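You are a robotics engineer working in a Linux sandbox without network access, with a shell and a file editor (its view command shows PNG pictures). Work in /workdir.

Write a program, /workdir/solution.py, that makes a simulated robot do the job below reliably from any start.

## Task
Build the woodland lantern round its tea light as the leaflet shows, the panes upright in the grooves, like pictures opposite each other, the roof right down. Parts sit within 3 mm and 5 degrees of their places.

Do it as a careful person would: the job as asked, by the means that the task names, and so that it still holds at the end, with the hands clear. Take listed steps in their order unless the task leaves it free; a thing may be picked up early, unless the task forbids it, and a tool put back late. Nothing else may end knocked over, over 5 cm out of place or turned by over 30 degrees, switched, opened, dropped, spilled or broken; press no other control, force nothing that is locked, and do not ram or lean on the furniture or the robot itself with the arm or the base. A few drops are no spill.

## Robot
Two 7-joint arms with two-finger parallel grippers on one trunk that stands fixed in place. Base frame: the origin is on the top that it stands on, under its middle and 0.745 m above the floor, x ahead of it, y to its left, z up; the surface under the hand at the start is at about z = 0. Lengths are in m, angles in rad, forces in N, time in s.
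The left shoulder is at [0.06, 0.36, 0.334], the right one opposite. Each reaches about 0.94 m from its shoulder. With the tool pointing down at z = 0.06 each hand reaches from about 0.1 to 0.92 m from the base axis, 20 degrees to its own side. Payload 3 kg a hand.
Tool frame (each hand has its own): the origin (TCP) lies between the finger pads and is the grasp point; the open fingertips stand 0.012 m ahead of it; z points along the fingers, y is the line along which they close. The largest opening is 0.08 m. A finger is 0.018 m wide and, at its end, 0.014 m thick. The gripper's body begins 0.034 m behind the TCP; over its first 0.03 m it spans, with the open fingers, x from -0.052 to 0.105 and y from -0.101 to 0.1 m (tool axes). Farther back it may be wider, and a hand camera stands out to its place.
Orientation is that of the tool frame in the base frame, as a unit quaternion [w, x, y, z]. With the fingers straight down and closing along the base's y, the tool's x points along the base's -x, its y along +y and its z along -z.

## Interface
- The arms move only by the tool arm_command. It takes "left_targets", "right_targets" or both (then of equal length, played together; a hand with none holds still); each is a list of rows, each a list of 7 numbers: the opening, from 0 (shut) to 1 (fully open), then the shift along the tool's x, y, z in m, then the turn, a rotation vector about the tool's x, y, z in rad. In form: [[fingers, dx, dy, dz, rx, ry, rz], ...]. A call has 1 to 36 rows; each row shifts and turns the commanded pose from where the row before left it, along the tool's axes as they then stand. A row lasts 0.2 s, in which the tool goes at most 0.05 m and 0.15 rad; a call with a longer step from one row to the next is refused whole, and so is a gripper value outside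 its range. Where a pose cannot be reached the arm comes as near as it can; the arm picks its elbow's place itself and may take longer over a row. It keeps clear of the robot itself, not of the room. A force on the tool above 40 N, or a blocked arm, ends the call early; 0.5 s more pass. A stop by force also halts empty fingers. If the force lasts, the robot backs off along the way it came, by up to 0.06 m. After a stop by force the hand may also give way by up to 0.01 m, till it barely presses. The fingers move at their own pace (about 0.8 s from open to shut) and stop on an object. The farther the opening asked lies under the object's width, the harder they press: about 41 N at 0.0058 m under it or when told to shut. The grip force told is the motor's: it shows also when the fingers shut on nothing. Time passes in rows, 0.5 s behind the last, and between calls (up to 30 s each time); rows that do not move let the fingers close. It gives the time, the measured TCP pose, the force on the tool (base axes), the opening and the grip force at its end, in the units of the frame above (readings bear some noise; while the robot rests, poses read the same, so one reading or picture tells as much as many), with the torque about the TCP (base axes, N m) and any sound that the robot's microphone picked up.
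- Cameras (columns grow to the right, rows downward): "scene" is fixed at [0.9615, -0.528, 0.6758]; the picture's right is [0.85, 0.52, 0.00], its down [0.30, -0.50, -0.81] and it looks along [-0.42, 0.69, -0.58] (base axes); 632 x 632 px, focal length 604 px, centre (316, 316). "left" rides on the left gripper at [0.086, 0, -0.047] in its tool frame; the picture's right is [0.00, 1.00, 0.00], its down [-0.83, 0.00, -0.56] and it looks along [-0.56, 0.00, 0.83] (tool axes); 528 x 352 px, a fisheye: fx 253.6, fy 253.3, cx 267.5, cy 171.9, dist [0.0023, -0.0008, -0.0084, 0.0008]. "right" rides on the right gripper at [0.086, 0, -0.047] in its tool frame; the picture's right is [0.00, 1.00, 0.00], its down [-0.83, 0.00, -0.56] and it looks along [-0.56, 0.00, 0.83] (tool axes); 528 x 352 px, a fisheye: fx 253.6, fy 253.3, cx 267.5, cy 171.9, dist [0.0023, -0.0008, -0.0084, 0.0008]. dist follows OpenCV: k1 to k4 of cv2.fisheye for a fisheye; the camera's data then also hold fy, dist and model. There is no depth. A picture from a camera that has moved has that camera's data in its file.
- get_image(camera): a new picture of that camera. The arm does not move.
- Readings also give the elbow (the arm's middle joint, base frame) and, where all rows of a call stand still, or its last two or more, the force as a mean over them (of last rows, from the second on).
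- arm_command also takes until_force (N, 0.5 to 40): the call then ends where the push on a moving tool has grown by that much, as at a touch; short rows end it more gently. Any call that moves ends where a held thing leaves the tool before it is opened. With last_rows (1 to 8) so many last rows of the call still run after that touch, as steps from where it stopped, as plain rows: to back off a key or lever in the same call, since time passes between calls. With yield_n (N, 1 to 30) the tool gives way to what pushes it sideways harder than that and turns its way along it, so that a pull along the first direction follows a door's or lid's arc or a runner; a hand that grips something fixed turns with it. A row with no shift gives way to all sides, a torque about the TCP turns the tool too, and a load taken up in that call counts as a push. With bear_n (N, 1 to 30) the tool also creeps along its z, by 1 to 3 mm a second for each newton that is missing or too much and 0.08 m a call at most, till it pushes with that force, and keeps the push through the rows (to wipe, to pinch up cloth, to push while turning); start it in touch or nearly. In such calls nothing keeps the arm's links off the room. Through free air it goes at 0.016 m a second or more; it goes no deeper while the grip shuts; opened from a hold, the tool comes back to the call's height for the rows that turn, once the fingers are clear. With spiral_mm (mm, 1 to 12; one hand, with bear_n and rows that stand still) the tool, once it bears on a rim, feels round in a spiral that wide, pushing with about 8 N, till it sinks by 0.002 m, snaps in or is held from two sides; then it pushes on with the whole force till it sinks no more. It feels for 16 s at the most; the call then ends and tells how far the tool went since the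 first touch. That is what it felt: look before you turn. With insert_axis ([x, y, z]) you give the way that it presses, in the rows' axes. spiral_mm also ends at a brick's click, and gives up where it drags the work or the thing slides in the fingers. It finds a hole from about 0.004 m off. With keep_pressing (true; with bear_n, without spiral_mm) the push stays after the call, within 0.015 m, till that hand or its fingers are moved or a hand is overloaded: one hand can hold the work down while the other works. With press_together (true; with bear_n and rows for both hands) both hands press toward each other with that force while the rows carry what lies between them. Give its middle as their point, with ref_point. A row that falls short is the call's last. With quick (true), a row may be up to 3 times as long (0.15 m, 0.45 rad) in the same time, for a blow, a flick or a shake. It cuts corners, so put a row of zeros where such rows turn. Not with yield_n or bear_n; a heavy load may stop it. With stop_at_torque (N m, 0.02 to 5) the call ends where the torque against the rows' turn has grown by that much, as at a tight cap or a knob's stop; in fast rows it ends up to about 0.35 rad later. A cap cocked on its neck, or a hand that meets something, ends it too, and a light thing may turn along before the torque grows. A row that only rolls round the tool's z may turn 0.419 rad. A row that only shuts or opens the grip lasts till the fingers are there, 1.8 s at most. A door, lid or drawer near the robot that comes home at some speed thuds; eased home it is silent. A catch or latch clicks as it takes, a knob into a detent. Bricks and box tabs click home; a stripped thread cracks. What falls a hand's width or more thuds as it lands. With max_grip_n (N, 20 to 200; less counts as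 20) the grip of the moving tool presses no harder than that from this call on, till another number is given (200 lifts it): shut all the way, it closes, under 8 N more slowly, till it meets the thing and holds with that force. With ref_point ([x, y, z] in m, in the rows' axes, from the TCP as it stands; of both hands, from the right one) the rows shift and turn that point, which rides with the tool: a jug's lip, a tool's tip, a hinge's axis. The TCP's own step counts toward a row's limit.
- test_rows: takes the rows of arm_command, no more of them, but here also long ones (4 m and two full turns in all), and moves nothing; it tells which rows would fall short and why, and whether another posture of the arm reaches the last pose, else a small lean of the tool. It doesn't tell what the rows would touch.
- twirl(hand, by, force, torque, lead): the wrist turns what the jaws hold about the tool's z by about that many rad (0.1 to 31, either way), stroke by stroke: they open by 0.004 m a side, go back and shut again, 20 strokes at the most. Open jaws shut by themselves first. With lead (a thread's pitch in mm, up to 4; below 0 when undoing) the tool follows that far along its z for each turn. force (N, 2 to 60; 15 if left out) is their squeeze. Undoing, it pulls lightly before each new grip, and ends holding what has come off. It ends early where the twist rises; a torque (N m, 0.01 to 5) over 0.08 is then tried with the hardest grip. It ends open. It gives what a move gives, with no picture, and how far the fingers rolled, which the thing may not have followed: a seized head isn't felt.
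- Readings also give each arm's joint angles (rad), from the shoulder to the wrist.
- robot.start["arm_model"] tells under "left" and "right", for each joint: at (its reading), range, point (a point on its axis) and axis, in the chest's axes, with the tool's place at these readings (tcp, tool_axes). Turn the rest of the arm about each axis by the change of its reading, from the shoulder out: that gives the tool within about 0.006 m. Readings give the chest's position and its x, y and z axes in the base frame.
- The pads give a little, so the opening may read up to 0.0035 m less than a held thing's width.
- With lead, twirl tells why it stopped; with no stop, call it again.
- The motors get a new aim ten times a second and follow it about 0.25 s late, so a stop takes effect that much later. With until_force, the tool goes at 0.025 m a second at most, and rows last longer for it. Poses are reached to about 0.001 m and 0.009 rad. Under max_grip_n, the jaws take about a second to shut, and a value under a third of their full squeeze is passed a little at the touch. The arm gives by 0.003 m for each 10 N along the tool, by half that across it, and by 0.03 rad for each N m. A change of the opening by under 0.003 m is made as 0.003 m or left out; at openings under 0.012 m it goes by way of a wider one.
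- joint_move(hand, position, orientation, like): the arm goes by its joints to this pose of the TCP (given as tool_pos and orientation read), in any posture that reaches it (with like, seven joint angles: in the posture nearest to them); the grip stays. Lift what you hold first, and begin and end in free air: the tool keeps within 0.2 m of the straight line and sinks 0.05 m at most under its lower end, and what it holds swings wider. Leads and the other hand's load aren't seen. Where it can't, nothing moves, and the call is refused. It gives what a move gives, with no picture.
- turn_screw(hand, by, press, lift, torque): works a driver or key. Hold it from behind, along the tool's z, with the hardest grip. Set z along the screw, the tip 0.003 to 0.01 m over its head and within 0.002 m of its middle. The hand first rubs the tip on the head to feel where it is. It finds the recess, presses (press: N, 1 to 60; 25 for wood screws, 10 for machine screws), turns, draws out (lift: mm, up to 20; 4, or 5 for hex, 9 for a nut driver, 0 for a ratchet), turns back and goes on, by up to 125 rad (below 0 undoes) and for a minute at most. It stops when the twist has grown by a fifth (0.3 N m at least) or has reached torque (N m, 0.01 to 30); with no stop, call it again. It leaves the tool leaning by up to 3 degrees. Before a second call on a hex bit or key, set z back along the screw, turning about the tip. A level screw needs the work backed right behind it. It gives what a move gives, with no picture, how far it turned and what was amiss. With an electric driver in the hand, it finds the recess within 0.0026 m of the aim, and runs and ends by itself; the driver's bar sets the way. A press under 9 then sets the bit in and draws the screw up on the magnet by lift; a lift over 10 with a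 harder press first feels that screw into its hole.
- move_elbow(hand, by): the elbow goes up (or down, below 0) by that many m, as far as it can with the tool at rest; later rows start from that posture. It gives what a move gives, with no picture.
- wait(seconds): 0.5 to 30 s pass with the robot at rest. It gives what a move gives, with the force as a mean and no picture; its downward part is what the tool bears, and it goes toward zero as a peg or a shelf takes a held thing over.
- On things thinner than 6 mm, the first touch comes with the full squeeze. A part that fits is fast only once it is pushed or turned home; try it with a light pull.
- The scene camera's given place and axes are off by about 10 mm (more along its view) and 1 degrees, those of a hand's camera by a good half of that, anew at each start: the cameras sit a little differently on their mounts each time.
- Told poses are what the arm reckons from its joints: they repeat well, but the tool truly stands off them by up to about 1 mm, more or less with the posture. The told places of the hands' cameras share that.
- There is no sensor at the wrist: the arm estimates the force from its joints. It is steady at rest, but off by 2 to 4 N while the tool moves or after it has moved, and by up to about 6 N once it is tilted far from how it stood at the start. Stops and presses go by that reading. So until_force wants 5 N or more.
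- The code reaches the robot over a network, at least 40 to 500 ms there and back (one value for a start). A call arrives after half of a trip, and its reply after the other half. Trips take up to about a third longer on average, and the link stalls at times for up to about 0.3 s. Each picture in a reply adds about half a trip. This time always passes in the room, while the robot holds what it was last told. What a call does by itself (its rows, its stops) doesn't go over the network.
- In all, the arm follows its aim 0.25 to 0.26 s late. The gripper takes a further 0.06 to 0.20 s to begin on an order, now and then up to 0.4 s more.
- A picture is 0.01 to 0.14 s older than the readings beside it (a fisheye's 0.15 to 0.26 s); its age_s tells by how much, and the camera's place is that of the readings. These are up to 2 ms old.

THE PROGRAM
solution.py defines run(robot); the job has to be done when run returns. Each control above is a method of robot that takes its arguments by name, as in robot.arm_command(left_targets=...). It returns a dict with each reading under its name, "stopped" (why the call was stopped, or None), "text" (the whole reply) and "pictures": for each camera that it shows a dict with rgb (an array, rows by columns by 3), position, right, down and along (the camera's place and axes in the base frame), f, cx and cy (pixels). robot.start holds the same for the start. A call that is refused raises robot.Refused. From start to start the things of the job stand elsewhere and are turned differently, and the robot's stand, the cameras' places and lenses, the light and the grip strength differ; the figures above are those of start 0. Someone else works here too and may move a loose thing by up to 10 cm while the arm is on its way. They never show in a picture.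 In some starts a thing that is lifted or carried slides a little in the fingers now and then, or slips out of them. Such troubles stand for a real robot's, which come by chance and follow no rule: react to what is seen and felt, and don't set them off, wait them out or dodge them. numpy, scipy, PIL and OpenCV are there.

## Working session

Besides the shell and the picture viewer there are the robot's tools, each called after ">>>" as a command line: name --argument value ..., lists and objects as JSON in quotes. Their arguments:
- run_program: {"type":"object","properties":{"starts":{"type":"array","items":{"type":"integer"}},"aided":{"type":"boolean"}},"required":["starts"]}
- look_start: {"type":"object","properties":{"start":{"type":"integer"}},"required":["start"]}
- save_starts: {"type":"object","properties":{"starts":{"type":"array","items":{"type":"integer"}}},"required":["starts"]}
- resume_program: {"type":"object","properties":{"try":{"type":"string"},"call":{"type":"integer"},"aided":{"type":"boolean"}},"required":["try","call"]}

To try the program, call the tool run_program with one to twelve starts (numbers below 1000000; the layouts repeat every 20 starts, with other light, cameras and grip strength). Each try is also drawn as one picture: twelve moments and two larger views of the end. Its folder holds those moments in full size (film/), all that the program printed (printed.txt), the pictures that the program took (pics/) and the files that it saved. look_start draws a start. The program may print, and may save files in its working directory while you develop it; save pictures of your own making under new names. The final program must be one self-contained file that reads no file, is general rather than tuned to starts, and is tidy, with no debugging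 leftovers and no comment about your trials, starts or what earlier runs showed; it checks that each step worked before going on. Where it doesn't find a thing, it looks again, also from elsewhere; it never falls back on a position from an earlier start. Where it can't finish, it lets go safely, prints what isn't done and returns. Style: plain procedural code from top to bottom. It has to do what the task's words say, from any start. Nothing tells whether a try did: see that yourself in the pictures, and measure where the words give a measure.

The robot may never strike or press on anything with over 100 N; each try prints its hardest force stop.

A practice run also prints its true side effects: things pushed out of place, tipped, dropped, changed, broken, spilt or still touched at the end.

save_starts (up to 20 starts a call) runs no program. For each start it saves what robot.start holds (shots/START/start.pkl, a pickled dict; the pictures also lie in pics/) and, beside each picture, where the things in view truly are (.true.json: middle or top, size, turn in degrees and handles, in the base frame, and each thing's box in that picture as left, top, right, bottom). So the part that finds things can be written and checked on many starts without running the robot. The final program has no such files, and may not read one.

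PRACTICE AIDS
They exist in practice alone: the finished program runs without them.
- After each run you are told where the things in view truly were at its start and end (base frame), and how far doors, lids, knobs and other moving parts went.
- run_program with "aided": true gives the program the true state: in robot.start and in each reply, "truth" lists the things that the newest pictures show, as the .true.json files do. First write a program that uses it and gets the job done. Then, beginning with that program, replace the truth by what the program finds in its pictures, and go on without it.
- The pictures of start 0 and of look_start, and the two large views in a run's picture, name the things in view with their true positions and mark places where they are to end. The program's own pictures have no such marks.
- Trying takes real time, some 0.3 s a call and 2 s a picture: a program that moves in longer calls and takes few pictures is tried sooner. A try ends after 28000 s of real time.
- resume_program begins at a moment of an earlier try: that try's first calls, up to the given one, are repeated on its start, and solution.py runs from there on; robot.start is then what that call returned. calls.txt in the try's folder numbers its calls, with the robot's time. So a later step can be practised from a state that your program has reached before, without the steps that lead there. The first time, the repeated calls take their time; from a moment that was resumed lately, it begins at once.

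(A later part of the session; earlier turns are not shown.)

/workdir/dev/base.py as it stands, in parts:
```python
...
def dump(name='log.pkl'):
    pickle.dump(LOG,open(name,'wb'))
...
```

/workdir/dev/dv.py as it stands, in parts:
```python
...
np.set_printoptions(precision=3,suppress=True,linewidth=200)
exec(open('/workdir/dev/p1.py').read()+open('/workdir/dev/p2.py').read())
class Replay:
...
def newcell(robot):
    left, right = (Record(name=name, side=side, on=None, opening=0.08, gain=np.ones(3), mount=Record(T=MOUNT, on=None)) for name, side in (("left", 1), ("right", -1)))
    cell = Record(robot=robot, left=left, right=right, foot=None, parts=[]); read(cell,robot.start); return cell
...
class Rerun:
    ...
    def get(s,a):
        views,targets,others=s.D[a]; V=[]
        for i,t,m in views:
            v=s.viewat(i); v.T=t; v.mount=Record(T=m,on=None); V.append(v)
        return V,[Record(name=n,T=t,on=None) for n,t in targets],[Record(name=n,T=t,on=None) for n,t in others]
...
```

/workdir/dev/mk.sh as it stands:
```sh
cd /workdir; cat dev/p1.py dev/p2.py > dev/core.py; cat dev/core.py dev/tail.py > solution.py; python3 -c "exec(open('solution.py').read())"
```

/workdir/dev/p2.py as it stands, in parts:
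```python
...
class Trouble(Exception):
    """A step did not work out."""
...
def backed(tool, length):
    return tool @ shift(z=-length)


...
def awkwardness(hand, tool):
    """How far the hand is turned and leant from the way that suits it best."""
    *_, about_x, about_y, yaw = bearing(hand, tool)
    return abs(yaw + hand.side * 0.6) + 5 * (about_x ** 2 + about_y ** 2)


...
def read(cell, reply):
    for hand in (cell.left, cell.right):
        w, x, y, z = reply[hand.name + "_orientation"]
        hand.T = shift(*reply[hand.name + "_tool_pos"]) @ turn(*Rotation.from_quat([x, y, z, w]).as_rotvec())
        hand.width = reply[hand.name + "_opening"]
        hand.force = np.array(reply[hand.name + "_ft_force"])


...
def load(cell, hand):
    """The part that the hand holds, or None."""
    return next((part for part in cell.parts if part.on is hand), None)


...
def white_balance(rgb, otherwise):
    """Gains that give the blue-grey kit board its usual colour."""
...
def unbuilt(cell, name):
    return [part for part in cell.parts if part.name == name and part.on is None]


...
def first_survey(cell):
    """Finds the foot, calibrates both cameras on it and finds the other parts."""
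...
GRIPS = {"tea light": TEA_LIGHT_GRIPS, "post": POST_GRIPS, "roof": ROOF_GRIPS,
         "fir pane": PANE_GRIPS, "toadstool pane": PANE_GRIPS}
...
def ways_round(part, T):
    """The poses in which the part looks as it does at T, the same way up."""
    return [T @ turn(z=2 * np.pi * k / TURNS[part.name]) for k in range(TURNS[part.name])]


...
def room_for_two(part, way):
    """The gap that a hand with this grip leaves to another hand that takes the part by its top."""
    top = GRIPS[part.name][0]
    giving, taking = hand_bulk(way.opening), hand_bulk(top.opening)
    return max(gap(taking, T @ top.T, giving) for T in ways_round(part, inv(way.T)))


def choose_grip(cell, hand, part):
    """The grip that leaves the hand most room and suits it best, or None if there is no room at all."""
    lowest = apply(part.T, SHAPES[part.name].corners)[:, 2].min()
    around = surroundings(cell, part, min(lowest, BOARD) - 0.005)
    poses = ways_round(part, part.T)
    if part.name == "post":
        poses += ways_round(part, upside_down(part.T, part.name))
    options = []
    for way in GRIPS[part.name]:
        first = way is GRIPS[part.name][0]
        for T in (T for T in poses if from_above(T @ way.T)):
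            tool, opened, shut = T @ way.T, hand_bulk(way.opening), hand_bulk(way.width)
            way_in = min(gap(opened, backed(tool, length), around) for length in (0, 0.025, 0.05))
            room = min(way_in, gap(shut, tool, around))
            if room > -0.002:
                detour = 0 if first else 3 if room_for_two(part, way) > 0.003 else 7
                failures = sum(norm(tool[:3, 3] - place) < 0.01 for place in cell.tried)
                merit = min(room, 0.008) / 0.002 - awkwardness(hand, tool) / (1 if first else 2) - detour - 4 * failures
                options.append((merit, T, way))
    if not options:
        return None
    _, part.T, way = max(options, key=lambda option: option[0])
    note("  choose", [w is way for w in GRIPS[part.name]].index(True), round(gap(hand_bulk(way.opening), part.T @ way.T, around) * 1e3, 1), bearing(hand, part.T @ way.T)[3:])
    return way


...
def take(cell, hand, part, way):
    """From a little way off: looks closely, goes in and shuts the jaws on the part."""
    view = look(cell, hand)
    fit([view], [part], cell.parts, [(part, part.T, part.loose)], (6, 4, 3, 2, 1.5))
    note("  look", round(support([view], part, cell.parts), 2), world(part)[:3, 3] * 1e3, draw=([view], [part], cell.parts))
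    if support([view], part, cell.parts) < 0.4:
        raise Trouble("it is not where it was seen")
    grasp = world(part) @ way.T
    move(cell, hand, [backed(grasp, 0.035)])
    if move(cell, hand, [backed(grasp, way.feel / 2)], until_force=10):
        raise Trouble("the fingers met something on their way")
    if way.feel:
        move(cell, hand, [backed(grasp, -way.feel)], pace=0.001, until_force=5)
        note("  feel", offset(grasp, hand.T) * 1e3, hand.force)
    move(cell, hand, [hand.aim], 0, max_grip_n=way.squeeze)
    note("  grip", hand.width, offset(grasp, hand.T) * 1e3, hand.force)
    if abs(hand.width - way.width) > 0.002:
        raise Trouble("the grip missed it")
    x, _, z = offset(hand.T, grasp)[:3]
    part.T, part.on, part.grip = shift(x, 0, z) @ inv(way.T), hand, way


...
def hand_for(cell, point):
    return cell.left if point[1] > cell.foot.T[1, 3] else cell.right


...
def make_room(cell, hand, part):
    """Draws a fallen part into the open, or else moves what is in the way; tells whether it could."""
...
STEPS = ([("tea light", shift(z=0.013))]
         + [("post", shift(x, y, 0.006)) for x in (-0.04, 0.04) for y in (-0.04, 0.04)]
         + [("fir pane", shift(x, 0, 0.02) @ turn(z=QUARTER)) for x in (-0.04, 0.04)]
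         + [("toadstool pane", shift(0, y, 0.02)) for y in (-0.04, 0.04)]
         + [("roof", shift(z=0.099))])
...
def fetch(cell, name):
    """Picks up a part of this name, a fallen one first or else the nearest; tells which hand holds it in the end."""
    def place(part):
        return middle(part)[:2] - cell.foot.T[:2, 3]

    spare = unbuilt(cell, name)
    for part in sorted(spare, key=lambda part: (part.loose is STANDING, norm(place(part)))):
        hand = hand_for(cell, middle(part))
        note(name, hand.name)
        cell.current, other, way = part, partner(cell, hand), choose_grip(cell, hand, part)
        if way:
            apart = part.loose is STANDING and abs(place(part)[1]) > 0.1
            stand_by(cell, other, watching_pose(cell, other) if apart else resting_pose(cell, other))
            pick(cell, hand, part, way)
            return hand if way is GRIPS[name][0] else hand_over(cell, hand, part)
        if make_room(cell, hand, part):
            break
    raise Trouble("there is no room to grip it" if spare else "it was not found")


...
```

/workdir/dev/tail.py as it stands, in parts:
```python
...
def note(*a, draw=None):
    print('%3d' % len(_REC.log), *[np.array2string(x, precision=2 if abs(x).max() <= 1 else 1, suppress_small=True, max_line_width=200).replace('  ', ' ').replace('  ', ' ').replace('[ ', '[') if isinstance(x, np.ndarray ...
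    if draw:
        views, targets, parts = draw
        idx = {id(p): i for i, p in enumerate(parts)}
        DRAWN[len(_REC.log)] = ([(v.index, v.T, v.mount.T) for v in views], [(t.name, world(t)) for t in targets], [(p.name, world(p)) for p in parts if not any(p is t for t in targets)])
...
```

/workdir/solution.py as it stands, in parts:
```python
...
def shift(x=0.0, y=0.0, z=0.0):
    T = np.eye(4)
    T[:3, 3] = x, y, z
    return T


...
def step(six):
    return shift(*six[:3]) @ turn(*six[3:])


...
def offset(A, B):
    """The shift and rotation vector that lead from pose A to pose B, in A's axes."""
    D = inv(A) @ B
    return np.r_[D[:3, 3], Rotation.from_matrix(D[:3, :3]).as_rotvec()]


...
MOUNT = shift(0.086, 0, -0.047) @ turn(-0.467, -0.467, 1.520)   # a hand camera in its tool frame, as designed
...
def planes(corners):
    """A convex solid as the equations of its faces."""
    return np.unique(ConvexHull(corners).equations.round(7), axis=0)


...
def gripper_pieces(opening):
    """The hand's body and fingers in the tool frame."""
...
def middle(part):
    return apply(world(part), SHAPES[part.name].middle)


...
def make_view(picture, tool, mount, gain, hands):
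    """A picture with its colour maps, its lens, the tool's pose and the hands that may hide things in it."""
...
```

View /workdir/pics/b.png

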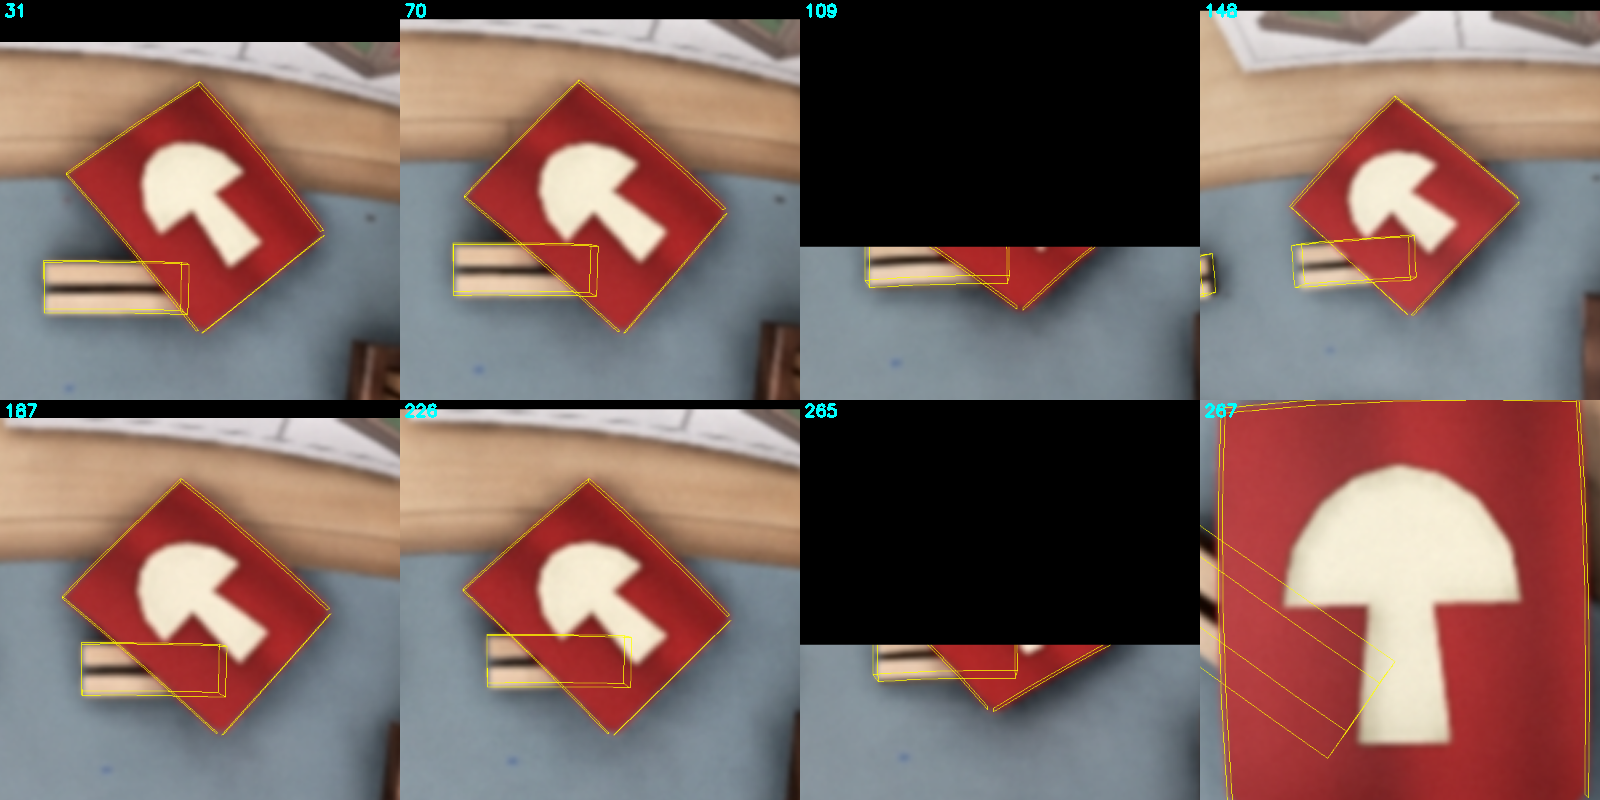

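```bash
cd /workdir && python3 - <<'E'
p='dev/p2.py'; s=open(p).read()
def rep(a,b):
    global s
    assert s.count(a)==1,a
    s=s.replace(a,b)
rep('''    """The grip that leaves the hand most room and suits it best, or None if there is no room at all."""
''','''    """The grip that leaves the hand most room and suits it best, or None if there is no room at all.

    A part that has fallen is not gripped again where that has failed.
    """
''')
rep('''            if room > -0.002:
                detour = 0 if first else 3 if room_for_two(part, way) > 0.003 else 7
                failures = sum(norm(tool[:3, 3] - place) < 0.01 for place in cell.tried)
''','''            failures = sum(norm(tool[:3, 3] - place) < 0.01 for place in cell.tried)
            if room > -0.002 and (first or not failures):
                detour = 0 if first else 3 if room_for_two(part, way) > 0.003 else 7
''')
rep('''[backed(grasp, way.feel / 2)], until_force=10)''','''[backed(grasp, way.feel / 2)], pace=0.002, until_force=10)''')
rep('''        if make_room(cell, hand, part):
            break
    raise Trouble("there''','''        if make_room(cell, hand, part):
            break
    cell.tried.clear()
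    raise Trouble("there''')
open(p,'w').write(s)
E
cat > dev/exp7.py <<'E'

_build7 = build
def build(cell):
    """resume an unaided try: its first survey is worked out again from its pictures"""
    import glob, json, os
    run, nbuilt = RESUME[int(cell.robot.start['clock'])]
    s0 = _pickle.load(open('/workdir/dev/told_mount.pkl', 'rb'))
    files = [f for f in sorted(glob.glob(f'/workdir/runs/{run}/pics/*.png')) if 'scene' not in f and not os.path.basename(f).startswith('000')]
    G = globals(); keep = {k: G[k] for k in ('look', 'travel', 'move_freely', 'stand_by')}; poses = [(h, h.T) for h in (cell.left, cell.right)]
    def fake(cell, hand):
        f = files.pop(0); assert hand.name in os.path.basename(f), f
        pic = json.load(open(f[:-3] + 'json')); pic['rgb'] = cv2.imread(f)[..., ::-1]
        C = np.eye(4); C[:3, :3] = Rotation.from_matrix(np.array([pic['right'], pic['down'], pic['along']]).T).as_matrix(); C[:3, 3] = pic['position']
        hand.T = C @ inv(s0); hand.gain = white_balance(pic['rgb'], hand.gain)
        v = make_view(pic, hand.T, hand.mount, hand.gain, [(hand.T, [planes(p) for p in gripper_pieces(0.08)], 0.002)]); v.index = 0; return v
    G.update(look=fake, travel=lambda *a: None, move_freely=lambda *a: None, stand_by=lambda *a: None)
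    first_survey(cell); G.update(keep)
    for h, T in poses: h.T = h.aim = T; h.posture = s0_posture[h.name]
    for name, seat in STEPS[:nbuilt]:
        p = min(unbuilt(cell, name), key=lambda p: norm(middle(p) - cell.middle))
        p.source = min((T @ GRIPS[name][0].T for T in ways_round(p, p.T)), key=lambda T: awkwardness(hand_for(cell, T[:3, 3]), T))
        p.T = p.seat = seat; p.on = cell.foot
    note('state', [(p.name, p.on is cell.foot) for p in cell.parts])
    _build7(cell)
s0_posture = dict(left=[0.012, -0.227, 0.229, 2.515, 0.068, 0.848, 0.188], right=[0.248, -0.127, 0.098, 2.182, 0.014, 1.086, 0.339])
RESUME = {632: ('037_start138', 8)}
E
python3 - <<'E'
exec(open('/workdir/dev/dv.py').read())
R=Replay('029_start91'); cell=newcell(R); M=[]
for i,(k,kw,r) in enumerate(R.log[1:],1):
    if k=='get_image':
        p=r['pictures'][kw['camera']]; C=np.eye(4); C[:3,:3]=Rotation.from_matrix(np.array([p['right'],p['down'],p['along']]).T).as_matrix(); C[:3,3]=p['position']
        M.append(offset(MOUNT,inv(getattr(cell,kw['camera']).T)@C))
    elif 'clock' in r: read(cell,r)
M=np.array(M); print(np.median(M,0)*1e3,M.std(0)*1e3)
pickle.dump(MOUNT@step(np.median(M,0)),open('/workdir/dev/told_mount.pkl','wb'))
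E
ls runs/037_start138/pics/*.png | head -24 | xargs -n1 basename | tr '\n' ' '
sh dev/mk.sh && cat dev/exp7.py >> solution.py
```

```text
[-0.189  0.722 -0.565 -1.52  -0.334  0.094] [0.768 0.731 0.778 0.984 1.051 0.85 ]
000_left.png 000_right.png 000_scene.png 003_left.png 004_right.png 008_left.png 010_left.png 013_left.png 015_left.png 018_left.png 020_left.png 023_left.png 026_right.png 028_right.png 031_right.png 033_right.png 036_right.png 038_right.png 041_right.png 044_left.png 053_left.png 054_right.png 056_left.png 057_right.png 
```

```bash
cd /workdir && python3 - <<'E'
exec(open('/workdir/dev/dv.py').read())
for run in ('029_start91','025_start86'):
  R=Replay(run); cell=newcell(R); M={'left':[],'right':[]}
  for i,(k,kw,r) in enumerate(R.log[1:],1):
    if k=='get_image':
        p=r['pictures'][kw['camera']]; C=np.eye(4); C[:3,:3]=Rotation.from_matrix(np.array([p['right'],p['down'],p['along']]).T).as_matrix(); C[:3,3]=p['position']
        M[kw['camera']].append(offset(MOUNT,inv(getattr(cell,kw['camera']).T)@C)); last=r
    elif 'clock' in r: read(cell,r)
  for h in M: m=np.array(M[h]); print(h,np.median(m,0)*1e3,m.std(0)*1e3)
print(last.keys())
E
```

```text
left [ 0.771  0.79   0.333 -1.771 -0.381  0.52 ] [0.421 0.69  0.643 0.812 1.139 0.854]
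right [-0.623  0.714 -0.86  -0.973 -0.334 -0.099] [0.403 0.721 0.462 1.058 0.923 0.654]
left [ 0.821  0.285  0.335 -0.926 -0.369 -0.324] [0.296 0.761 0.779 0.972 0.918 1.   ]
right [-0.674  0.7   -1.458 -0.655  0.124  0.161] [0.596 0.639 0.497 0.849 0.91  0.943]
dict_keys(['stopped', 'text', 'taken', 'truth', 'pictures'])
```

```bash
cd /workdir && python3 - <<'E'
exec(open('/workdir/dev/dv.py').read())
np.set_printoptions(precision=2)
R=Replay('025_start86'); cell=newcell(R)
for i,(k,kw,r) in enumerate(R.log[1:112],1):
    if k=='get_image':
        h=kw['camera']
        p=r['pictures'][h]; C=np.eye(4); C[:3,:3]=Rotation.from_matrix(np.array([p['right'],p['down'],p['along']]).T).as_matrix(); C[:3,3]=p['position']
        T=getattr(cell,h).T
        nxt=next(x for x in R.log[i+1:] if 'clock' in x[2]); moved=(h+'_targets') in nxt[1] or nxt[1].get('hand')==h
        print(i,h,offset(MOUNT,inv(T)@C)*1e3,'base',(C[:3,3]-(T@MOUNT)[:3,3])*1e3,'' if moved else ('later',(np.array(nxt[2][h+'_tool_pos'])-T[:3,3])*1e3))
    elif 'clock' in r: read(cell,r)
E
```

```text
3 left [ 0.63  1.    0.34 -1.15  1.5  -0.76] base [1.05 0.63 0.08] ('later', array([-0.1,  0.1,  0. ]))
4 right [-0.95  1.59 -0.82  0.36 -0.22  0.62] base [ 1.15 -0.95  1.38] 
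7 left [ 0.26  1.3   0.79  0.39 -1.77  1.14] base [1.   1.18 0.08] 
9 left [ 0.46  1.41  0.96 -0.93 -0.06 -0.3 ] base [1.7  0.47 0.  ] 
11 left [ 0.97 -0.39 -0.14 -1.34 -0.05 -1.12] base [ 0.97  0.4  -0.1 ] 
13 left [ 0.84 -0.18 -0.92 -1.02 -1.16 -0.62] base [1.22 0.22 0.21] 
15 left [ 1.39 -0.21  0.14 -2.47 -0.22  0.76] base [ 1.39  0.19 -0.16] 
17 left [ 0.7   1.08  0.86 -0.96 -0.57  1.37] base [ 1.33  0.7  -0.37] 
19 left [ 0.44  1.51  0.66  0.71 -0.01 -0.56] base [ 1.65  0.44 -0.02] ('later', array([ 0.2, -0.3, -0.1]))
21 right [-0.56  1.92 -0.12  0.22  0.38 -1.28] base [ 0.79 -1.41  1.18] 
23 right [-0.94  1.49 -0.61 -0.09 -0.2  -0.41] base [ 0.89 -0.94  1.34] 
25 right [-0.64  0.07 -1.46  1.26 -0.6  -0.42] base [ 0.63 -0.77  1.24] 
27 right [ 0.18  0.7  -1.32 -0.94  1.03 -0.63] base [ 0.41 -0.83  1.18] 
29 right [-0.69 -0.79 -0.99 -1.71  0.21  0.38] base [ 0.69 -0.88  0.91] 
31 right [-0.97  1.47 -0.71  0.51 -1.3  -1.22] base [ 1.08 -0.98  1.23] 
33 right [-1.11  1.43 -0.62  0.33 -2.66 -0.23] base [ 1.08 -1.12  1.13] ('later', array([ 0.2,  0. , -0.1]))
35 left [ 1.4   0.34  0.49 -3.06 -0.26  1.33] base [ 1.2   0.91 -0.21] 
42 left [1.02 1.1  0.71 0.52 0.3  0.18] base [1.65 0.23 0.03] 
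43 right [ 0.04  0.84 -1.72 -0.64  1.17  0.14] base [ 0.71 -1.    1.48] ('later', array([0.1, 0. , 0.1]))
45 left [ 1.06  0.77  0.31 -0.02  0.83  0.21] base [1.23 0.51 0.18] 
46 right [ 0.21  0.73 -1.6  -1.15  0.47  0.81] base [ 0.54 -1.05  1.33] ('later', array([0., 0., 0.]))
48 left [ 1.16  0.97  0.32 -0.2   0.53  0.53] base [1.43 0.51 0.28] 
49 right [ 0.12  0.78 -1.62 -0.71  1.19  0.22] base [ 0.61 -1.    1.38] ('later', array([0. , 0.1, 0. ]))
51 left [ 1.02  0.89  0.38 -0.32  0.59  0.24] base [1.33 0.41 0.18] 
52 right [ 0.18  0.74 -1.7  -0.64  1.19  0.18] base [ 0.61 -1.1   1.38] ('later', array([0., 0., 0.]))
54 left [ 1.02  0.49  0.83 -1.99  0.18 -2.03] base [ 1.26  0.45 -0.43] 
55 right [ 0.22  0.67 -1.66 -1.57  0.04 -1.15] base [ 0.57 -1.12  1.29] ('later', array([0., 0., 0.]))
57 left [ 1.04  0.29  0.6  -1.47  1.05 -0.69] base [ 1.    0.62 -0.36] 
58 right [ 0.28  0.63 -1.73 -1.51 -0.04 -1.13] base [ 0.57 -1.22  1.29] ('later', array([0., 0., 0.]))
60 left [ 1.01  0.75  0.53 -1.54  1.01 -0.32] base [ 1.3   0.42 -0.06] 
61 right [ 0.22  0.67 -1.66 -1.5   0.04 -1.19] base [ 0.57 -1.12  1.29] ('later', array([0., 0., 0.]))
70 left [ 1.38  1.14  0.48  0.66 -0.36  0.5 ] base [1.74 0.59 0.24] 
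71 right [ 0.2   0.9  -1.77  1.09  0.58 -0.48] base [ 0.6  -1.12  1.54] ('later', array([-0.1,  0. ,  0. ]))
73 left [ 0.94 -0.68 -0.2  -3.2   1.7  -2.19] base [ 0.95  0.67 -0.22] 
79 left [ 1.27  0.28  0.99  0.27 -0.83  1.22] base [ 0.79  1.27 -0.66] 
80 right [ 0.15  0.67 -1.49 -1.23  0.61  0.76] base [ 0.54 -0.95  1.23] ('later', array([0. , 0.1, 0. ]))
82 left [ 0.6   1.37  0.64 -0.45 -0.41 -0.48] base [1.49 0.6  0.24] 
83 right [ 0.27  0.7  -1.68 -1.15  0.51  0.8 ] base [ 0.54 -1.15  1.33] ('later', array([0., 0., 0.]))
85 left [ 0.8   1.41  0.81  0.31 -0.13 -0.51] base [1.62 0.8  0.11] 
86 right [ 0.27  0.7  -1.68 -1.13  0.51  0.76] base [ 0.54 -1.15  1.33] ('later', array([0., 0., 0.]))
88 left [ 0.4   1.08  0.58 -0.05  0.05 -0.32] base [1.22 0.4  0.11] 
89 right [ 0.27  0.7  -1.68 -1.15  0.51  0.8 ] base [ 0.54 -1.15  1.33] ('later', array([0., 0., 0.]))
98 left [ 0.5   1.31  0.72  0.35 -0.37 -0.79] base [1.49 0.5  0.14] 
99 right [ 0.12  0.78 -1.62 -0.66  1.19  0.22] base [ 0.61 -1.    1.38] ('later', array([-0.1,  0.2,  0. ]))
101 left [ 0.99 -0.18 -0.18 -2.5   0.85 -2.02] base [0.99 0.24 0.05] 
107 left [ 0.28  0.97  0.33 -0.79 -0.5  -1.06] base [0.99 0.27 0.27] 
108 right [ 0.27  0.7  -1.68 -1.16  0.37  0.83] base [ 0.54 -1.15  1.33] ('later', array([0. , 0.2, 0. ]))
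110 left [ 0.95  1.09  0.92 -0.47 -1.04  1.  ] base [ 1.43  0.95 -0.16] 
111 right [ 0.27  0.7  -1.68 -1.24  0.51  0.77] base [ 0.54 -1.15  1.33] ('later', array([0., 0., 0.]))
```

```bash
cd /workdir && python3 - <<'E'
p='dev/exp7.py'; s=open(p).read()
s=s.replace("""    s0 = _pickle.load(open('/workdir/dev/told_mount.pkl', 'rb'))
""","""    s0 = MOUNT
    D = {h.name: np.array(cell.robot.get_image(camera=h.name)['pictures'][h.name]['position']) - (h.T @ MOUNT)[:3, 3] for h in (cell.left, cell.right)}
""").replace("hand.T = C @ inv(s0)","hand.T = shift(*-D[hand.name]) @ C @ inv(s0)")
open(p,'w').write(s)
E
sh dev/mk.sh && cat dev/exp7.py >> solution.py
```

```text
(no output)
```

>>> resume_program --try "037_start138" --call 381

```text
start 138: the program ran to its end; ended at 1022 s after 186 calls; force stops 2, the hardest at 40 N; side effects: none; picture: runs/038_start138/film.png
truly, at the start (base frame, m): electric tea light middle [0.565, 0.091, 0.028], turned 168.0 degrees; grooved post middle [0.36, 0.146, 0.059], turned 90.0 degrees; grooved post middle [0.36, 0.192, 0.059], turned 90.0 degrees; grooved post middle [0.36, 0.238, 0.059], turned 90.0 degrees; grooved post middle [0.36, 0.284, 0.059], turned 90.0 degrees; fir pane middle [0.365, -0.165, 0.05], turned 90.0 degrees; toadstool pane middle [0.365, -0.27, 0.05], turned 90.0 degrees; toadstool pane middle [0.46, -0.165, 0.05], turned 90.0 degrees; fir pane middle [0.46, -0.27, 0.05], turned 90.0 degrees; lantern roof middle [0.544, 0.325, 0.036], turned 55.0 degrees; lantern kit board middle [0.475, 0.0, 0.012], turned 90.0 degrees; lantern foot middle [0.44, 0.0, 0.019], turned 90.0 degrees
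truly, at the end (base frame, m): grooved post middle [0.401, -0.04, 0.065], turned -179.0 degrees; grooved post middle [0.399, 0.04, 0.065], turned -179.0 degrees; grooved post middle [0.481, -0.039, 0.065], turned -179.0 degrees; grooved post middle [0.479, 0.041, 0.065], turned 91.0 degrees; toadstool pane middle [0.44, 0.041, 0.07], turned 1.0 degrees; toadstool pane middle [0.441, -0.039, 0.07], turned 1.0 degrees; fir pane middle [0.48, 0.001, 0.07], turned 91.0 degrees; lantern roof middle [0.441, 0.0, 0.135], turned 91.0 degrees; lantern foot middle [0.44, 0.0, 0.019], turned 91.0 degrees; lantern kit board middle [0.475, 0.0, 0.012], turned 90.0 degrees; lantern leaflet middle [0.18, -0.063, 0.133], turned 88.0 degrees
185   gauge [1. 1. 0.76 0.48] seat [0.3 -0.1 -0.1 -2.2 2.7 0.7]
The lantern is built.
 calls 187 cpu 126
```

```bash
cd /workdir && cp dev/final_v2.py solution.py; grep -v "kept?" runs/038_start138/log.txt | cut -c1-220 | head -60; python3 - <<'E'
import pickle,numpy as np
L=pickle.load(open('/workdir/runs/038_start138/log.pkl','rb'))
for i,(k,kw,r) in enumerate(L):
    if r.get('stopped'): print(i,k,{a:b for a,b in kw.items() if 'targets' not in a},len(kw.get('right_targets',kw.get('left_targets',[]))),r['stopped'][:260],r['right_ft_force'],r['right_tool_pos'])
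E
```

```text
  3 cal left 7 [-0.7 5. -10.6 -8.2 0.5 4.7] [439.8 -1.2 8.9] [0.93 0.94 0.96 0.93 1. 0.98 0.98] [0.22 0.23 0.47 0.42 0.38 0.31 0.17]
  3 cal right 7 [-1.1 4. 4.6 -3. 3.4 2.8] [440.5 -0. 8.9] [0.93 0.91 0.86 0.88 0.93 0.97 0.98] [0.49 0.44 0.46 0.44 0.39 0.44 0.18]
  3 stock foot 0.99 [440.  -0.] roof 0.93 [543. 325.] tea  0.91 [565.  90.] fir  0.75 [ 460. -271.] fir  0.69 [ 364. -165.] toad 0.85 [ 365. -271.] toad 0.84 [ 460. -166.] post 0.75 [360. 283.] post 0.68 [359. 146.] post
  3 state [('foot', False), ('roof', False), ('tea light', True), ('fir pane', True), ('fir pane', True), ('toadstool pane', False), ('toadstool pane', True), ('post', True), ('post', True), ('post', True), ('post', True
 10   rest left [0.21 0.42 0.45 0. 0.33 0. ] [0.2 -0.2 -0.1 2.3 0. 1.2 0.2] None
 12   rest right [-0.1 -0.3 -0. 1.8 -1.7 2.2] [0.1 -0.2 0. 2.3 0. 1.2 0.2] None
 22   rest left [-0.6 0.6 0.1 1.8 0.3 2.2] [0.3 -0.2 -0.1 2.3 0. 1.2 0.2] None
 32   rest right [-0.1 0.2 -0.2 0. -1.7 0. ] [0.2 -0.2 -0.1 2.3 0. 1.2 0.2] None
 33   fallen toadstool pane 0.97 [418.4 -138. 15.9] tilt 93
 33 stock foot 0.99 [440.   1.] roof 0.93 [543. 326.] toad 0.97 [ 434. -176.]
 33 toadstool pane right
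 33   choose 88 -0.9 [0.2 -0. 2. ]
 35   look 0.92 [435.5 -177. 19.1]
 37 TROUBLE the fingers met something on their way
Setback with the toadstool pane: the fingers met something on their way.
 43   off aim right [-4.1 3. -1.6 10.6 14.5 -5. ] [-1.3 0.7 1.4]
 44   rest left [0.5 -0.1 0.2 1.8 0.3 2.2] [0.3 -0.2 -0.1 2.3 0. 1.2 0.2] None
 46   rest right [-0.7 -0.1 0.4 -6. 0.3 -0.6] [0.2 -0.2 0. 2.3 0. 1.2 0.2] None
 56   rest left [0. 0.5 -0.1 -1.6 -1.7 -4.2] [0.3 -0.2 -0.2 2.3 0. 1.2 0.2] None
 66   rest right [-0.1 -0.5 -0.3 2.2 0.3 -1.8] [0.2 -0.2 -0. 2.3 0. 1.2 0.2] None
 67   fallen toadstool pane 0.97 [418.2 -137.9 15.7] tilt 93
 67 stock foot 0.99 [440.   0.] roof 0.93 [544. 326.] toad 0.97 [ 434. -176.]
 67 toadstool pane right
 68   rest left [-0.1 0.5 -0. -1.6 -1.7 -4.2] [0.3 -0.2 -0.1 2.3 0. 1.2 0.2] None
 70   rest right [-0. -0.5 -0.3 2.2 0.3 -1.8] [0.2 -0.2 -0. 2.3 0. 1.2 0.2] None
 74   lower 25.0 True [-1.1 1.4 2.7] [418.3 -137.3 31.9]
 76   dragged [184.8 -76.5 -5.2] 0 8 None [-4.6 2.8 8.6] 21.97268073077946
 77   dragged [184.8 -76.5 -5.2] 1 8 None [-3.4 1.3 3.7] 22.267266212597566
 78   dragged [184.8 -76.5 -5.2] 2 8 None [-1.2 0.8 0.7] 20.372727463486235
 79   dragged [184.8 -76.5 -5.2] 3 8 None [-2.9 2.3 5.1] 14.453710205641281
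 80   dragged [184.8 -76.5 -5.2] 4 8 None [-2.4 2.8 5.8] 12.953710205641285
 81   dragged [184.8 -76.5 -5.2] 5 8 None [-5.3 2.3 6.3] 11.853710205641283
 82   dragged [184.8 -76.5 -5.2] 6 8 None [-3.5 0.8 7.4] 11.853710205641283
 83   dragged [184.8 -76.5 -5.2] 7 8 None [-4. 2. 7.4] 11.953710205641283
 83 TROUBLE there is no room to grip it
Setback with the toadstool pane: there is no room to grip it.
 90   rest left [-0.2 0.4 -0. -1.6 -1.7 -4.2] [0.3 -0.2 -0.1 2.3 0. 1.2 0.2] None
 92   rest right [-0.1 -0.5 -0.2 0. -1.7 0. ] [0.2 -0.2 0. 2.3 0. 1.2 0.2] None
102   rest left [-0.35 -0.18 -0.28 0. 0.33 0. ] [0.3 -0.2 -0.1 2.3 0. 1.2 0.2] None
112   rest right [-0.2 -0.3 -0.1 2. -1.7 0.2] [0.2 -0.2 -0. 2.3 0. 1.2 0.2] None
113   fallen toadstool pane 0.99 [554.3 -187.6 9.4] tilt 91
113 stock foot 0.99 [440.   0.] roof 0.93 [544. 326.] toad 0.99 [ 564. -228.]
113 toadstool pane right
113   choose 30 6.4 [-0. -0. 1.8]
115   look 0.99 [564.5 -228.4 10.7]
118   feel [-0.1 -0.9 0.4 0. 2.4 2.1] [0.4 1.1 0.9]
119   grip 0.071 [0.2 -0.1 0.2 0. 2.4 2.1] [0. 0.5 1.1]
120   pass 0.0102454920819684 [0.8 -0. 1.6] [-0.79 -0. 0. ]
121   rest left [-0.3 -0.2 -0.4 0. -1.7 0. ] [0.3 -0.2 -0.1 2.3 0. 1.2 0.2] None
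127   seen [np.float64(0.91), np.float64(0.79)] 0.01062622358431134
129   look 0.76 [559.1 -27.3 169.9]
132   grip 0.003 [0.3 0.1 -1. 1.2 0.9 6.1] [1.1 -0.8 0. ]
136   rest right [-0. 0.1 0.5 -2.2 0.3 1.8] [0.2 -0.2 0. 2.3 0. 1.2 0.2] None
141   gauge [0.97 1. 0.79 0.97] seat [1. 0.2 115.7 2. 10.3 0.5] hand [1.1 -0.2 0.2 -0.2 10.7 0.2]
144   gauge [0.99 1. 0.77 0.94] seat [-0.3 0.3 90.1 0.1 8.1 0.8] hand [0.9 -0.2 0.1 -0. 20.4 0.2]
144   line [0.5 -4.4]
145   lower 11.1 False [-0.5 0.5 -0.7] [437.3 40.3 174.3]
147   gauge [0.97 1. 0.79 1. ] seat [-0. 0.2 79.5 -0.2 0. 0.1] hand [1.3 -0.2 0.4 -0.2 11.9 0.2]
147   enter 0.2794860015531322 6.541128521482492
148   lower 81.5 True [0.7 2.4 -0.8] [438.1 40.6 95.2]
36 arm_command {'until_force': 10} 17 stopped in row 17 (right hand): the force on the tool passed its limit at 40 N (the readings are from after the stop); the commanded pose is now the measured one [-0.2, 0.8, 0.3] [0.4056, -0.1135, 0.038]
73 arm_command {'until_force': np.float64(5.1)} 7 stopped in row 5 (right hand): the force on the tool changed by as much as was asked; the commanded pose now lies on the row's line, as far along as the tool got [-1.1, 1.4, 2.7] [0.4183, -0.1373, 0.0319]
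117 arm_command {'until_force': 5} 8 stopped in row 7 (right hand): the force on the tool changed by as much as was asked; the commanded pose now lies on the row's line, as far along as the tool got [0.4, 1.1, 0.9] [0.5626, -0.2165, 0.0213]
147 arm_command {'until_force': 8} 21 stopped in row 21 (left hand): the force on the tool changed by as much as was asked; the commanded pose now lies on the row's line, as far along as the tool got [-0.7, 0.3, 0.9] [0.5703, -0.17, 0.1796]
152 arm_command {'until_force': 7} 8 stopped in row 8 (left hand): the force on the tool changed by as much as was asked; the commanded pose now lies on the row's line, as far along as the tool got [-0.6, 0.3, 0.8] [0.5703, -0.1699, 0.1795]
180 arm_command {'until_force': 7} 8 stopped in row 8 (left hand): the force on the tool changed by as much as was asked; the commanded pose now lies on the row's line, as far along as the tool got [-0.8, 0.4, 0.8] [0.5704, -0.17, 0.1795]
```

```bash
cd /workdir && sed -n 412,420p runs/038_start138/calls.txt; wc -l runs/038_start138/calls.txt; sed -n 30,40p runs/038_start138/calls.txt; python3 - <<'E'
import pickle,numpy as np
L=pickle.load(open('/workdir/runs/038_start138/log.pkl','rb'))
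for i in range(33,39):
    k,kw,r=L[i]; print(i,k,r.get('clock'),r.get('right_tool_pos'),r.get('right_orientation'),r.get('right_ft_force'),r.get('right_ft_torque'), np.round(np.sum(kw.get('right_targets',[[0]]),0),4))
print(L[36][2]['text'][:600])
E
cat > solution.py <<'E'
def run(robot):
    import numpy as np
    r=robot.arm_command(right_targets=[[1,0,0,0.002,0,0,0]]*8)
    for k in range(22):
        r=robot.arm_command(right_targets=[[1,0,0,0.001,0,0,0],[1,0,0,0,0,0,0],[1,0,0,0,0,0,0]])
        print(k,r['right_tool_pos'],r['right_ft_force'],r['right_ft_torque'],r['right_opening'],(r['stopped'] or '')[:80])
        if r['stopped'] or np.linalg.norm(r['right_ft_force'])>15: break
    robot.get_image(camera='right'); robot.get_image(camera='scene'); robot.get_image(camera='left')
E
```

```text
412 706.7 s joint_move
413 707.5 s arm_command
414 733.4 s arm_command
415 733.5 s get_image
416 734.4 s arm_command
417 738.2 s arm_command
418 739.1 s arm_command
419 740.0 s arm_command
420 741.4 s arm_command
567 runs/038_start138/calls.txt
30 69.8 s get_image
31 71.9 s arm_command
32 72.0 s get_image
33 99.3 s arm_command
34 99.4 s get_image
35 100.3 s arm_command
36 102.3 s arm_command
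37 103.7 s arm_command
38 104.7 s arm_command
39 110.1 s arm_command
40 112.4 s arm_command
33 arm_command 733.4 [0.4032, -0.121, 0.0737] [-0.103, 0.834, -0.54, -0.051] [1.2, 0.5, 0.6] [-0.03, 0.16, 0.05] [21.     -0.0598  0.1159  0.2567  0.057  -0.2671 -2.0115]
34 get_image None None None None None [0]
35 arm_command 734.4 [0.4048, -0.1187, 0.0605] [-0.103, 0.833, -0.541, -0.051] [-1.4, 0.2, 0.8] [0.05, -0.17, 0.04] [ 1.      0.0014 -0.001   0.0135 -0.0033 -0.0021  0.002 ]
36 arm_command 738.2 [0.4056, -0.1135, 0.038] [-0.093, 0.834, -0.542, -0.056] [-0.2, 0.8, 0.3] [-0.06, -0.15, -0.03] [17.     -0.      0.      0.0325 -0.     -0.     -0.    ]
37 arm_command 739.1 [0.4059, -0.113, 0.0381] [-0.095, 0.834, -0.541, -0.055] [-0.7, 1.0, 0.1] [-0.08, -0.19, -0.04] [0]
38 arm_command 740.0 [0.406, -0.1131, 0.0382] [-0.095, 0.834, -0.541, -0.055] [-0.7, 1.0, 0.2] [-0.09, -0.2, -0.04] [0]
clock: 738.2
left_tool_pos: [0.4805, 0.2812, 0.3098]
left_orientation: [-0.1, 0.001, 0.995, -0.001]
left_ft_force: [-0.3, 0.1, -2.0]
left_ft_torque: [-0.03, -0.08, 0.07]
left_opening: 0.0795
left_grasp_force: 0.1
left_joint angles: [0.271, -0.222, -0.096, 2.34, 0.017, 1.218, 0.171]
left_elbow: [0.0729, 0.365, 0.6597]
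right_tool_pos: [0.4056, -0.1135, 0.038]
right_orientation: [-0.093, 0.834, -0.542, -0.056]
right_ft_force: [-0.2, 0.8, 0.3]
right_ft_torque: [-0.06, -0.15, -0.03]
right_opening: 0.0795
right_grasp_force: 0.1
right_joint angles: [0.548, 0.351, 0.168, 2.585, 1.014, 0.122, -2.292]
r
```

>>> resume_program --try "038_start138" --call 416

```text
start 138: the program ran to its end; ended at 750 s after 15 calls; force stops 0; side effects: wood lantern board is still touched; picture: runs/039_start138/film.png
truly, at the start (base frame, m): electric tea light middle [0.565, 0.091, 0.028], turned 168.0 degrees; grooved post middle [0.36, 0.146, 0.059], turned 90.0 degrees; grooved post middle [0.36, 0.192, 0.059], turned 90.0 degrees; grooved post middle [0.36, 0.238, 0.059], turned 90.0 degrees; grooved post middle [0.36, 0.284, 0.059], turned 90.0 degrees; fir pane middle [0.365, -0.165, 0.05], turned 90.0 degrees; toadstool pane middle [0.365, -0.27, 0.05], turned 90.0 degrees; toadstool pane middle [0.46, -0.165, 0.05], turned 90.0 degrees; fir pane middle [0.46, -0.27, 0.05], turned 90.0 degrees; lantern roof middle [0.544, 0.325, 0.036], turned 55.0 degrees; lantern kit board middle [0.475, 0.0, 0.012], turned 90.0 degrees; lantern foot middle [0.44, 0.0, 0.019], turned 90.0 degrees
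truly, at the end (base frame, m): electric tea light middle [0.44, 0.001, 0.041], turned 168.0 degrees; grooved post middle [0.4, -0.04, 0.065], turned -179.0 degrees; grooved post middle [0.399, 0.04, 0.065], turned -179.0 degrees; grooved post middle [0.48, -0.039, 0.065], turned -179.0 degrees; grooved post middle [0.479, 0.041, 0.065], turned 91.0 degrees; fir pane middle [0.4, 0.001, 0.07], turned 91.0 degrees; toadstool pane middle [0.419, -0.138, 0.017], turned 23.0 degrees; toadstool pane middle [0.44, -0.039, 0.07], turned 1.0 degrees; fir pane middle [0.48, 0.001, 0.07], turned 91.0 degrees; lantern roof middle [0.544, 0.325, 0.036], turned 55.0 degrees; lantern foot middle [0.44, 0.0, 0.019], turned 91.0 degrees; lantern kit board middle [0.475, 0.0, 0.012], turned 90.0 degrees; lantern leaflet middle [0.18, -0.063, 0.133], turned 88.0 degrees
0 [0.4059, -0.1155, 0.044] [-0.1, 0.4, 1.3] [-0.06, -0.06, 0.13] 0.0795 
1 [0.405, -0.1147, 0.0431] [-0.5, 0.9, 1.5] [-0.09, -0.13, 0.1] 0.0795 
2 [0.4058, -0.1139, 0.042] [-0.5, 0.8, 1.4] [-0.1, -0.1, 0.17] 0.0795 
3 [0.4058, -0.1138, 0.0409] [0.1, 0.8, 1.4] [-0.03, 0.01, 0.25] 0.0795 
4 [0.4059, -0.1138, 0.0399] [0.1, 0.6, 1.5] [-0.02, 0.0, 0.26] 0.0795 
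5 [0.4059, -0.1139, 0.0391] [-0.3, 1.0, 1.7] [-0.06, -0.03, 0.22] 0.0795 
6 [0.406, -0.1139, 0.0389] [0.0, 2.4, 5.0] [-0.2, 0.09, 0.18] 0.0795 
7 [0.4059, -0.1139, 0.0386] [1.8, 1.4, 8.8] [-0.31, 0.27, 0.24] 0.0793 
8 [0.4059, -0.1139, 0.0383] [0.5, 0.3, 9.9] [-0.35, 0.35, 0.22] 0.0795 
9 [0.4059, -0.1139, 0.038] [0.8, 0.2, 13.9] [-0.39, 0.51, 0.19] 0.0793 
10 [0.4058, -0.1139, 0.0378] [1.6, 0.5, 17.3] [-0.44, 0.62, 0.21] 0.079
```

```bash
cd /workdir && cp dev/final_v2.py solution.py
```

```text
(no output)
```

```bash
cd /workdir && cat > solution.py <<'E'
def run(robot):
    import numpy as np
    z0=robot.start['right_tool_pos'][2]; t=robot.start['clock']
    for pace,force,op in ((0.002,10,1),(0.002,6,1),(0.001,10,1),(0.001,6,1),(0.004,8,1),(0.002,8,0.97)):
        n=int(round(0.0325/pace))
        r=robot.arm_command(right_targets=[[op,0,0,0.0325/n,0,0,0]]*n,until_force=force)
        print(pace,force,n,round(r['clock']-t,1),r['right_tool_pos'],r['right_ft_force'],(r['stopped'] or '')[:200])
        r=robot.arm_command(right_targets=[[op,0,0,-0.02,0,0,0]])
        r=robot.arm_command(right_targets=[[op,0,0,-(z0-r['right_tool_pos'][2])/0.975,0,0,0]]); t=r['clock']
E
```

```text
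(no output)
```

>>> resume_program --try "038_start138" --call 416

```text
start 138: the program ran to its end; ended at 771 s after 18 calls; force stops 3, the hardest at 40 N; side effects: none; picture: runs/040_start138/film.png
truly, at the start (base frame, m): electric tea light middle [0.565, 0.091, 0.028], turned 168.0 degrees; grooved post middle [0.36, 0.146, 0.059], turned 90.0 degrees; grooved post middle [0.36, 0.192, 0.059], turned 90.0 degrees; grooved post middle [0.36, 0.238, 0.059], turned 90.0 degrees; grooved post middle [0.36, 0.284, 0.059], turned 90.0 degrees; fir pane middle [0.365, -0.165, 0.05], turned 90.0 degrees; toadstool pane middle [0.365, -0.27, 0.05], turned 90.0 degrees; toadstool pane middle [0.46, -0.165, 0.05], turned 90.0 degrees; fir pane middle [0.46, -0.27, 0.05], turned 90.0 degrees; lantern roof middle [0.544, 0.325, 0.036], turned 55.0 degrees; lantern kit board middle [0.475, 0.0, 0.012], turned 90.0 degrees; lantern foot middle [0.44, 0.0, 0.019], turned 90.0 degrees
truly, at the end (base frame, m): electric tea light middle [0.44, 0.001, 0.041], turned 168.0 degrees; grooved post middle [0.4, -0.04, 0.065], turned -179.0 degrees; grooved post middle [0.399, 0.04, 0.065], turned -179.0 degrees; grooved post middle [0.481, -0.039, 0.065], turned -179.0 degrees; grooved post middle [0.479, 0.041, 0.065], turned 91.0 degrees; fir pane middle [0.4, 0.001, 0.07], turned 91.0 degrees; toadstool pane middle [0.419, -0.138, 0.017], turned 23.0 degrees; toadstool pane middle [0.44, -0.039, 0.07], turned 1.0 degrees; fir pane middle [0.48, 0.001, 0.07], turned 91.0 degrees; lantern roof middle [0.544, 0.325, 0.036], turned 55.0 degrees; lantern foot middle [0.44, 0.0, 0.019], turned 91.0 degrees; lantern kit board middle [0.475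, 0.0, 0.012], turned 90.0 degrees; lantern leaflet middle [0.18, -0.063, 0.133], turned 88.0 degrees
0.002 10 16 3.6 [0.4062, -0.1132, 0.0379] [0.1, 1.3, 1.2] stopped in row 16 (right hand): the force on the tool passed its limit at 40 N (the readings are from after the stop); the commanded pose is now the measured one
0.002 6 16 3.9 [0.406, -0.1132, 0.0367] [1.9, 1.9, 11.3] 
0.001 10 32 7.0 [0.406, -0.1134, 0.0369] [1.0, 0.8, 10.4] 
0.001 6 32 6.6 [0.4051, -0.1133, 0.0372] [-0.4, 0.4, 0.9] stopped in row 31 (right hand): the force on the tool passed its limit at 40 N (the readings are from after the stop); the commanded pose is now the measured one
0.004 8 8 2.2 [0.4064, -0.1119, 0.037] [-0.6, 0.9, 1.6] stopped in row 8 (right hand): the force on the tool passed its limit at 40 N (the readings are from after the stop); the commanded pose is now the measured one
0.002 8 16 3.8 [0.4074, -0.1122, 0.0358] [-2.1, -1.6, 32.4]
```

```bash
cd /workdir && cp dev/final_v2.py solution.py
```

```text
(no output)
```

```bash
cd /workdir && python3 - <<'E'
import pickle,numpy as np,glob
from scipy.spatial.transform import Rotation
for f in sorted(glob.glob('runs/0[23]*/log.pkl')):
    if int(f[5:8])<22: continue
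    L=pickle.load(open(f,'rb'))
    for i,(k,kw,r) in enumerate(L):
        if k=='arm_command' and 'until_force' in kw:
            h='left' if 'left_targets' in kw else 'right'; rows=np.array(kw[h+'_targets']); F=np.array(r[h+'_ft_force']); s=r['stopped'] or ''
            bad='limit' in s or (not s and np.linalg.norm(F)>kw['until_force']+4)
            if bad or (s and kw['until_force']==10):
                w,x,y,z=r[h+'_orientation']; Z=Rotation.from_quat([x,y,z,w]).as_matrix()[:,2]
                print(f[5:16],i,h,'uf',round(float(kw['until_force']),1),'n',len(rows),np.round(rows[:,1:4].sum(0)*1e3,1),'op',round(rows[0,0],2),F,'Z',Z.round(2),'j6',r[h+'_joint angles'][5],s[11:17],s[32:75])
E
```

```text
023_start82 323 right uf 5.0 n 8 [ 0.  -0.   7.5] op 1.0 [-4.1 -4.9 25.6] Z [-0.    0.25 -0.97] j6 0.272  
027_start89 178 right uf 5.0 n 8 [-0.  -0.   7.5] op 1.0 [-5.4 -4.1 23.7] Z [ 0.14 -0.   -0.99] j6 0.208  
027_start89 251 right uf 5.0 n 8 [ 0.  -0.   7.5] op 1.0 [-0.2 -0.1  1.8] Z [ 0.14 -0.01 -0.99] j6 0.211 row 7  he force on the tool passed its limit at 40
038_start13 36 right uf 10.0 n 17 [-0.   0.  32.5] op 1.0 [-0.2  0.8  0.3] Z [ 0.01  0.22 -0.98] j6 0.122 row 17 the force on the tool passed its limit at 4
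```

```bash
cd /workdir && python3 - <<'E'
import pickle,numpy as np,glob
ok=[];bear=[]
for f in sorted(glob.glob('runs/0[23]*/log.pkl')):
    if int(f[5:8])<22: continue
    L=pickle.load(open(f,'rb'))
    for i,(k,kw,r) in enumerate(L):
        if k=='arm_command':
            h='left' if 'left_targets' in kw else 'right'; s=r['stopped'] or ''
            if 'until_force' in kw and 'as much' in s: ok.append((abs(r[h+'_joint angles'][5]),round(float(kw['until_force']),1),round(r[h+'_tool_pos'][2],3)))
            if 'bear_n' in kw: bear.append((r[h+'_joint angles'][5],r[h+'_ft_force'][2],s[32:60]))
ok.sort(); print(len(ok),ok[:25]); print([o for o in ok if o[2]>0.1][:8]); print(sorted(bear)[:14])
E
```

```text
448 [(0.058, 5.0, 0.024), (0.134, 5.0, 0.022), (0.138, 5.0, 0.029), (0.145, 5.0, 0.03), (0.159, 5.0, 0.024), (0.175, 5.1, 0.032), (0.182, 5.0, 0.03), (0.208, 5.0, 0.031), (0.241, 6.0, 0.034), (0.253, 5.2, 0.034), (0.257, 5.5, 0.034), (0.262, 5.0, 0.034), (0.288, 5.2, 0.034), (0.323, 5.0, 0.021), (0.337, 5.0, 0.021), (0.38, 5.0, 0.053), (0.38, 5.0, 0.053), (0.389, 6.7, 0.095), (0.393, 5.0, 0.023), (0.4, 5.0, 0.022), (0.407, 5.3, 0.099), (0.41, 5.0, 0.021), (0.412, 8.0, 0.046), (0.428, 7.6, 0.1), (0.429, 8.0, 0.095)]
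[(0.464, 6.2, 0.127), (0.48, 6.9, 0.123), (0.49, 7.0, 0.123), (0.497, 7.0, 0.127), (0.506, 7.0, 0.127), (0.513, 7.0, 0.123), (0.513, 7.0, 0.127), (0.513, 7.0, 0.127)]
[(0.145, 6.6, ''), (0.171, 6.3, ''), (0.204, 8.6, ''), (0.237, 3.7, ''), (0.237, 4.6, ''), (0.244, 7.1, ''), (0.244, 10.2, ''), (0.253, 4.3, ''), (0.253, 6.1, ''), (0.262, 4.7, ''), (0.264, 0.7, ''), (0.274, 7.1, ''), (0.274, 8.3, ''), (0.284, 5.1, '')]
```

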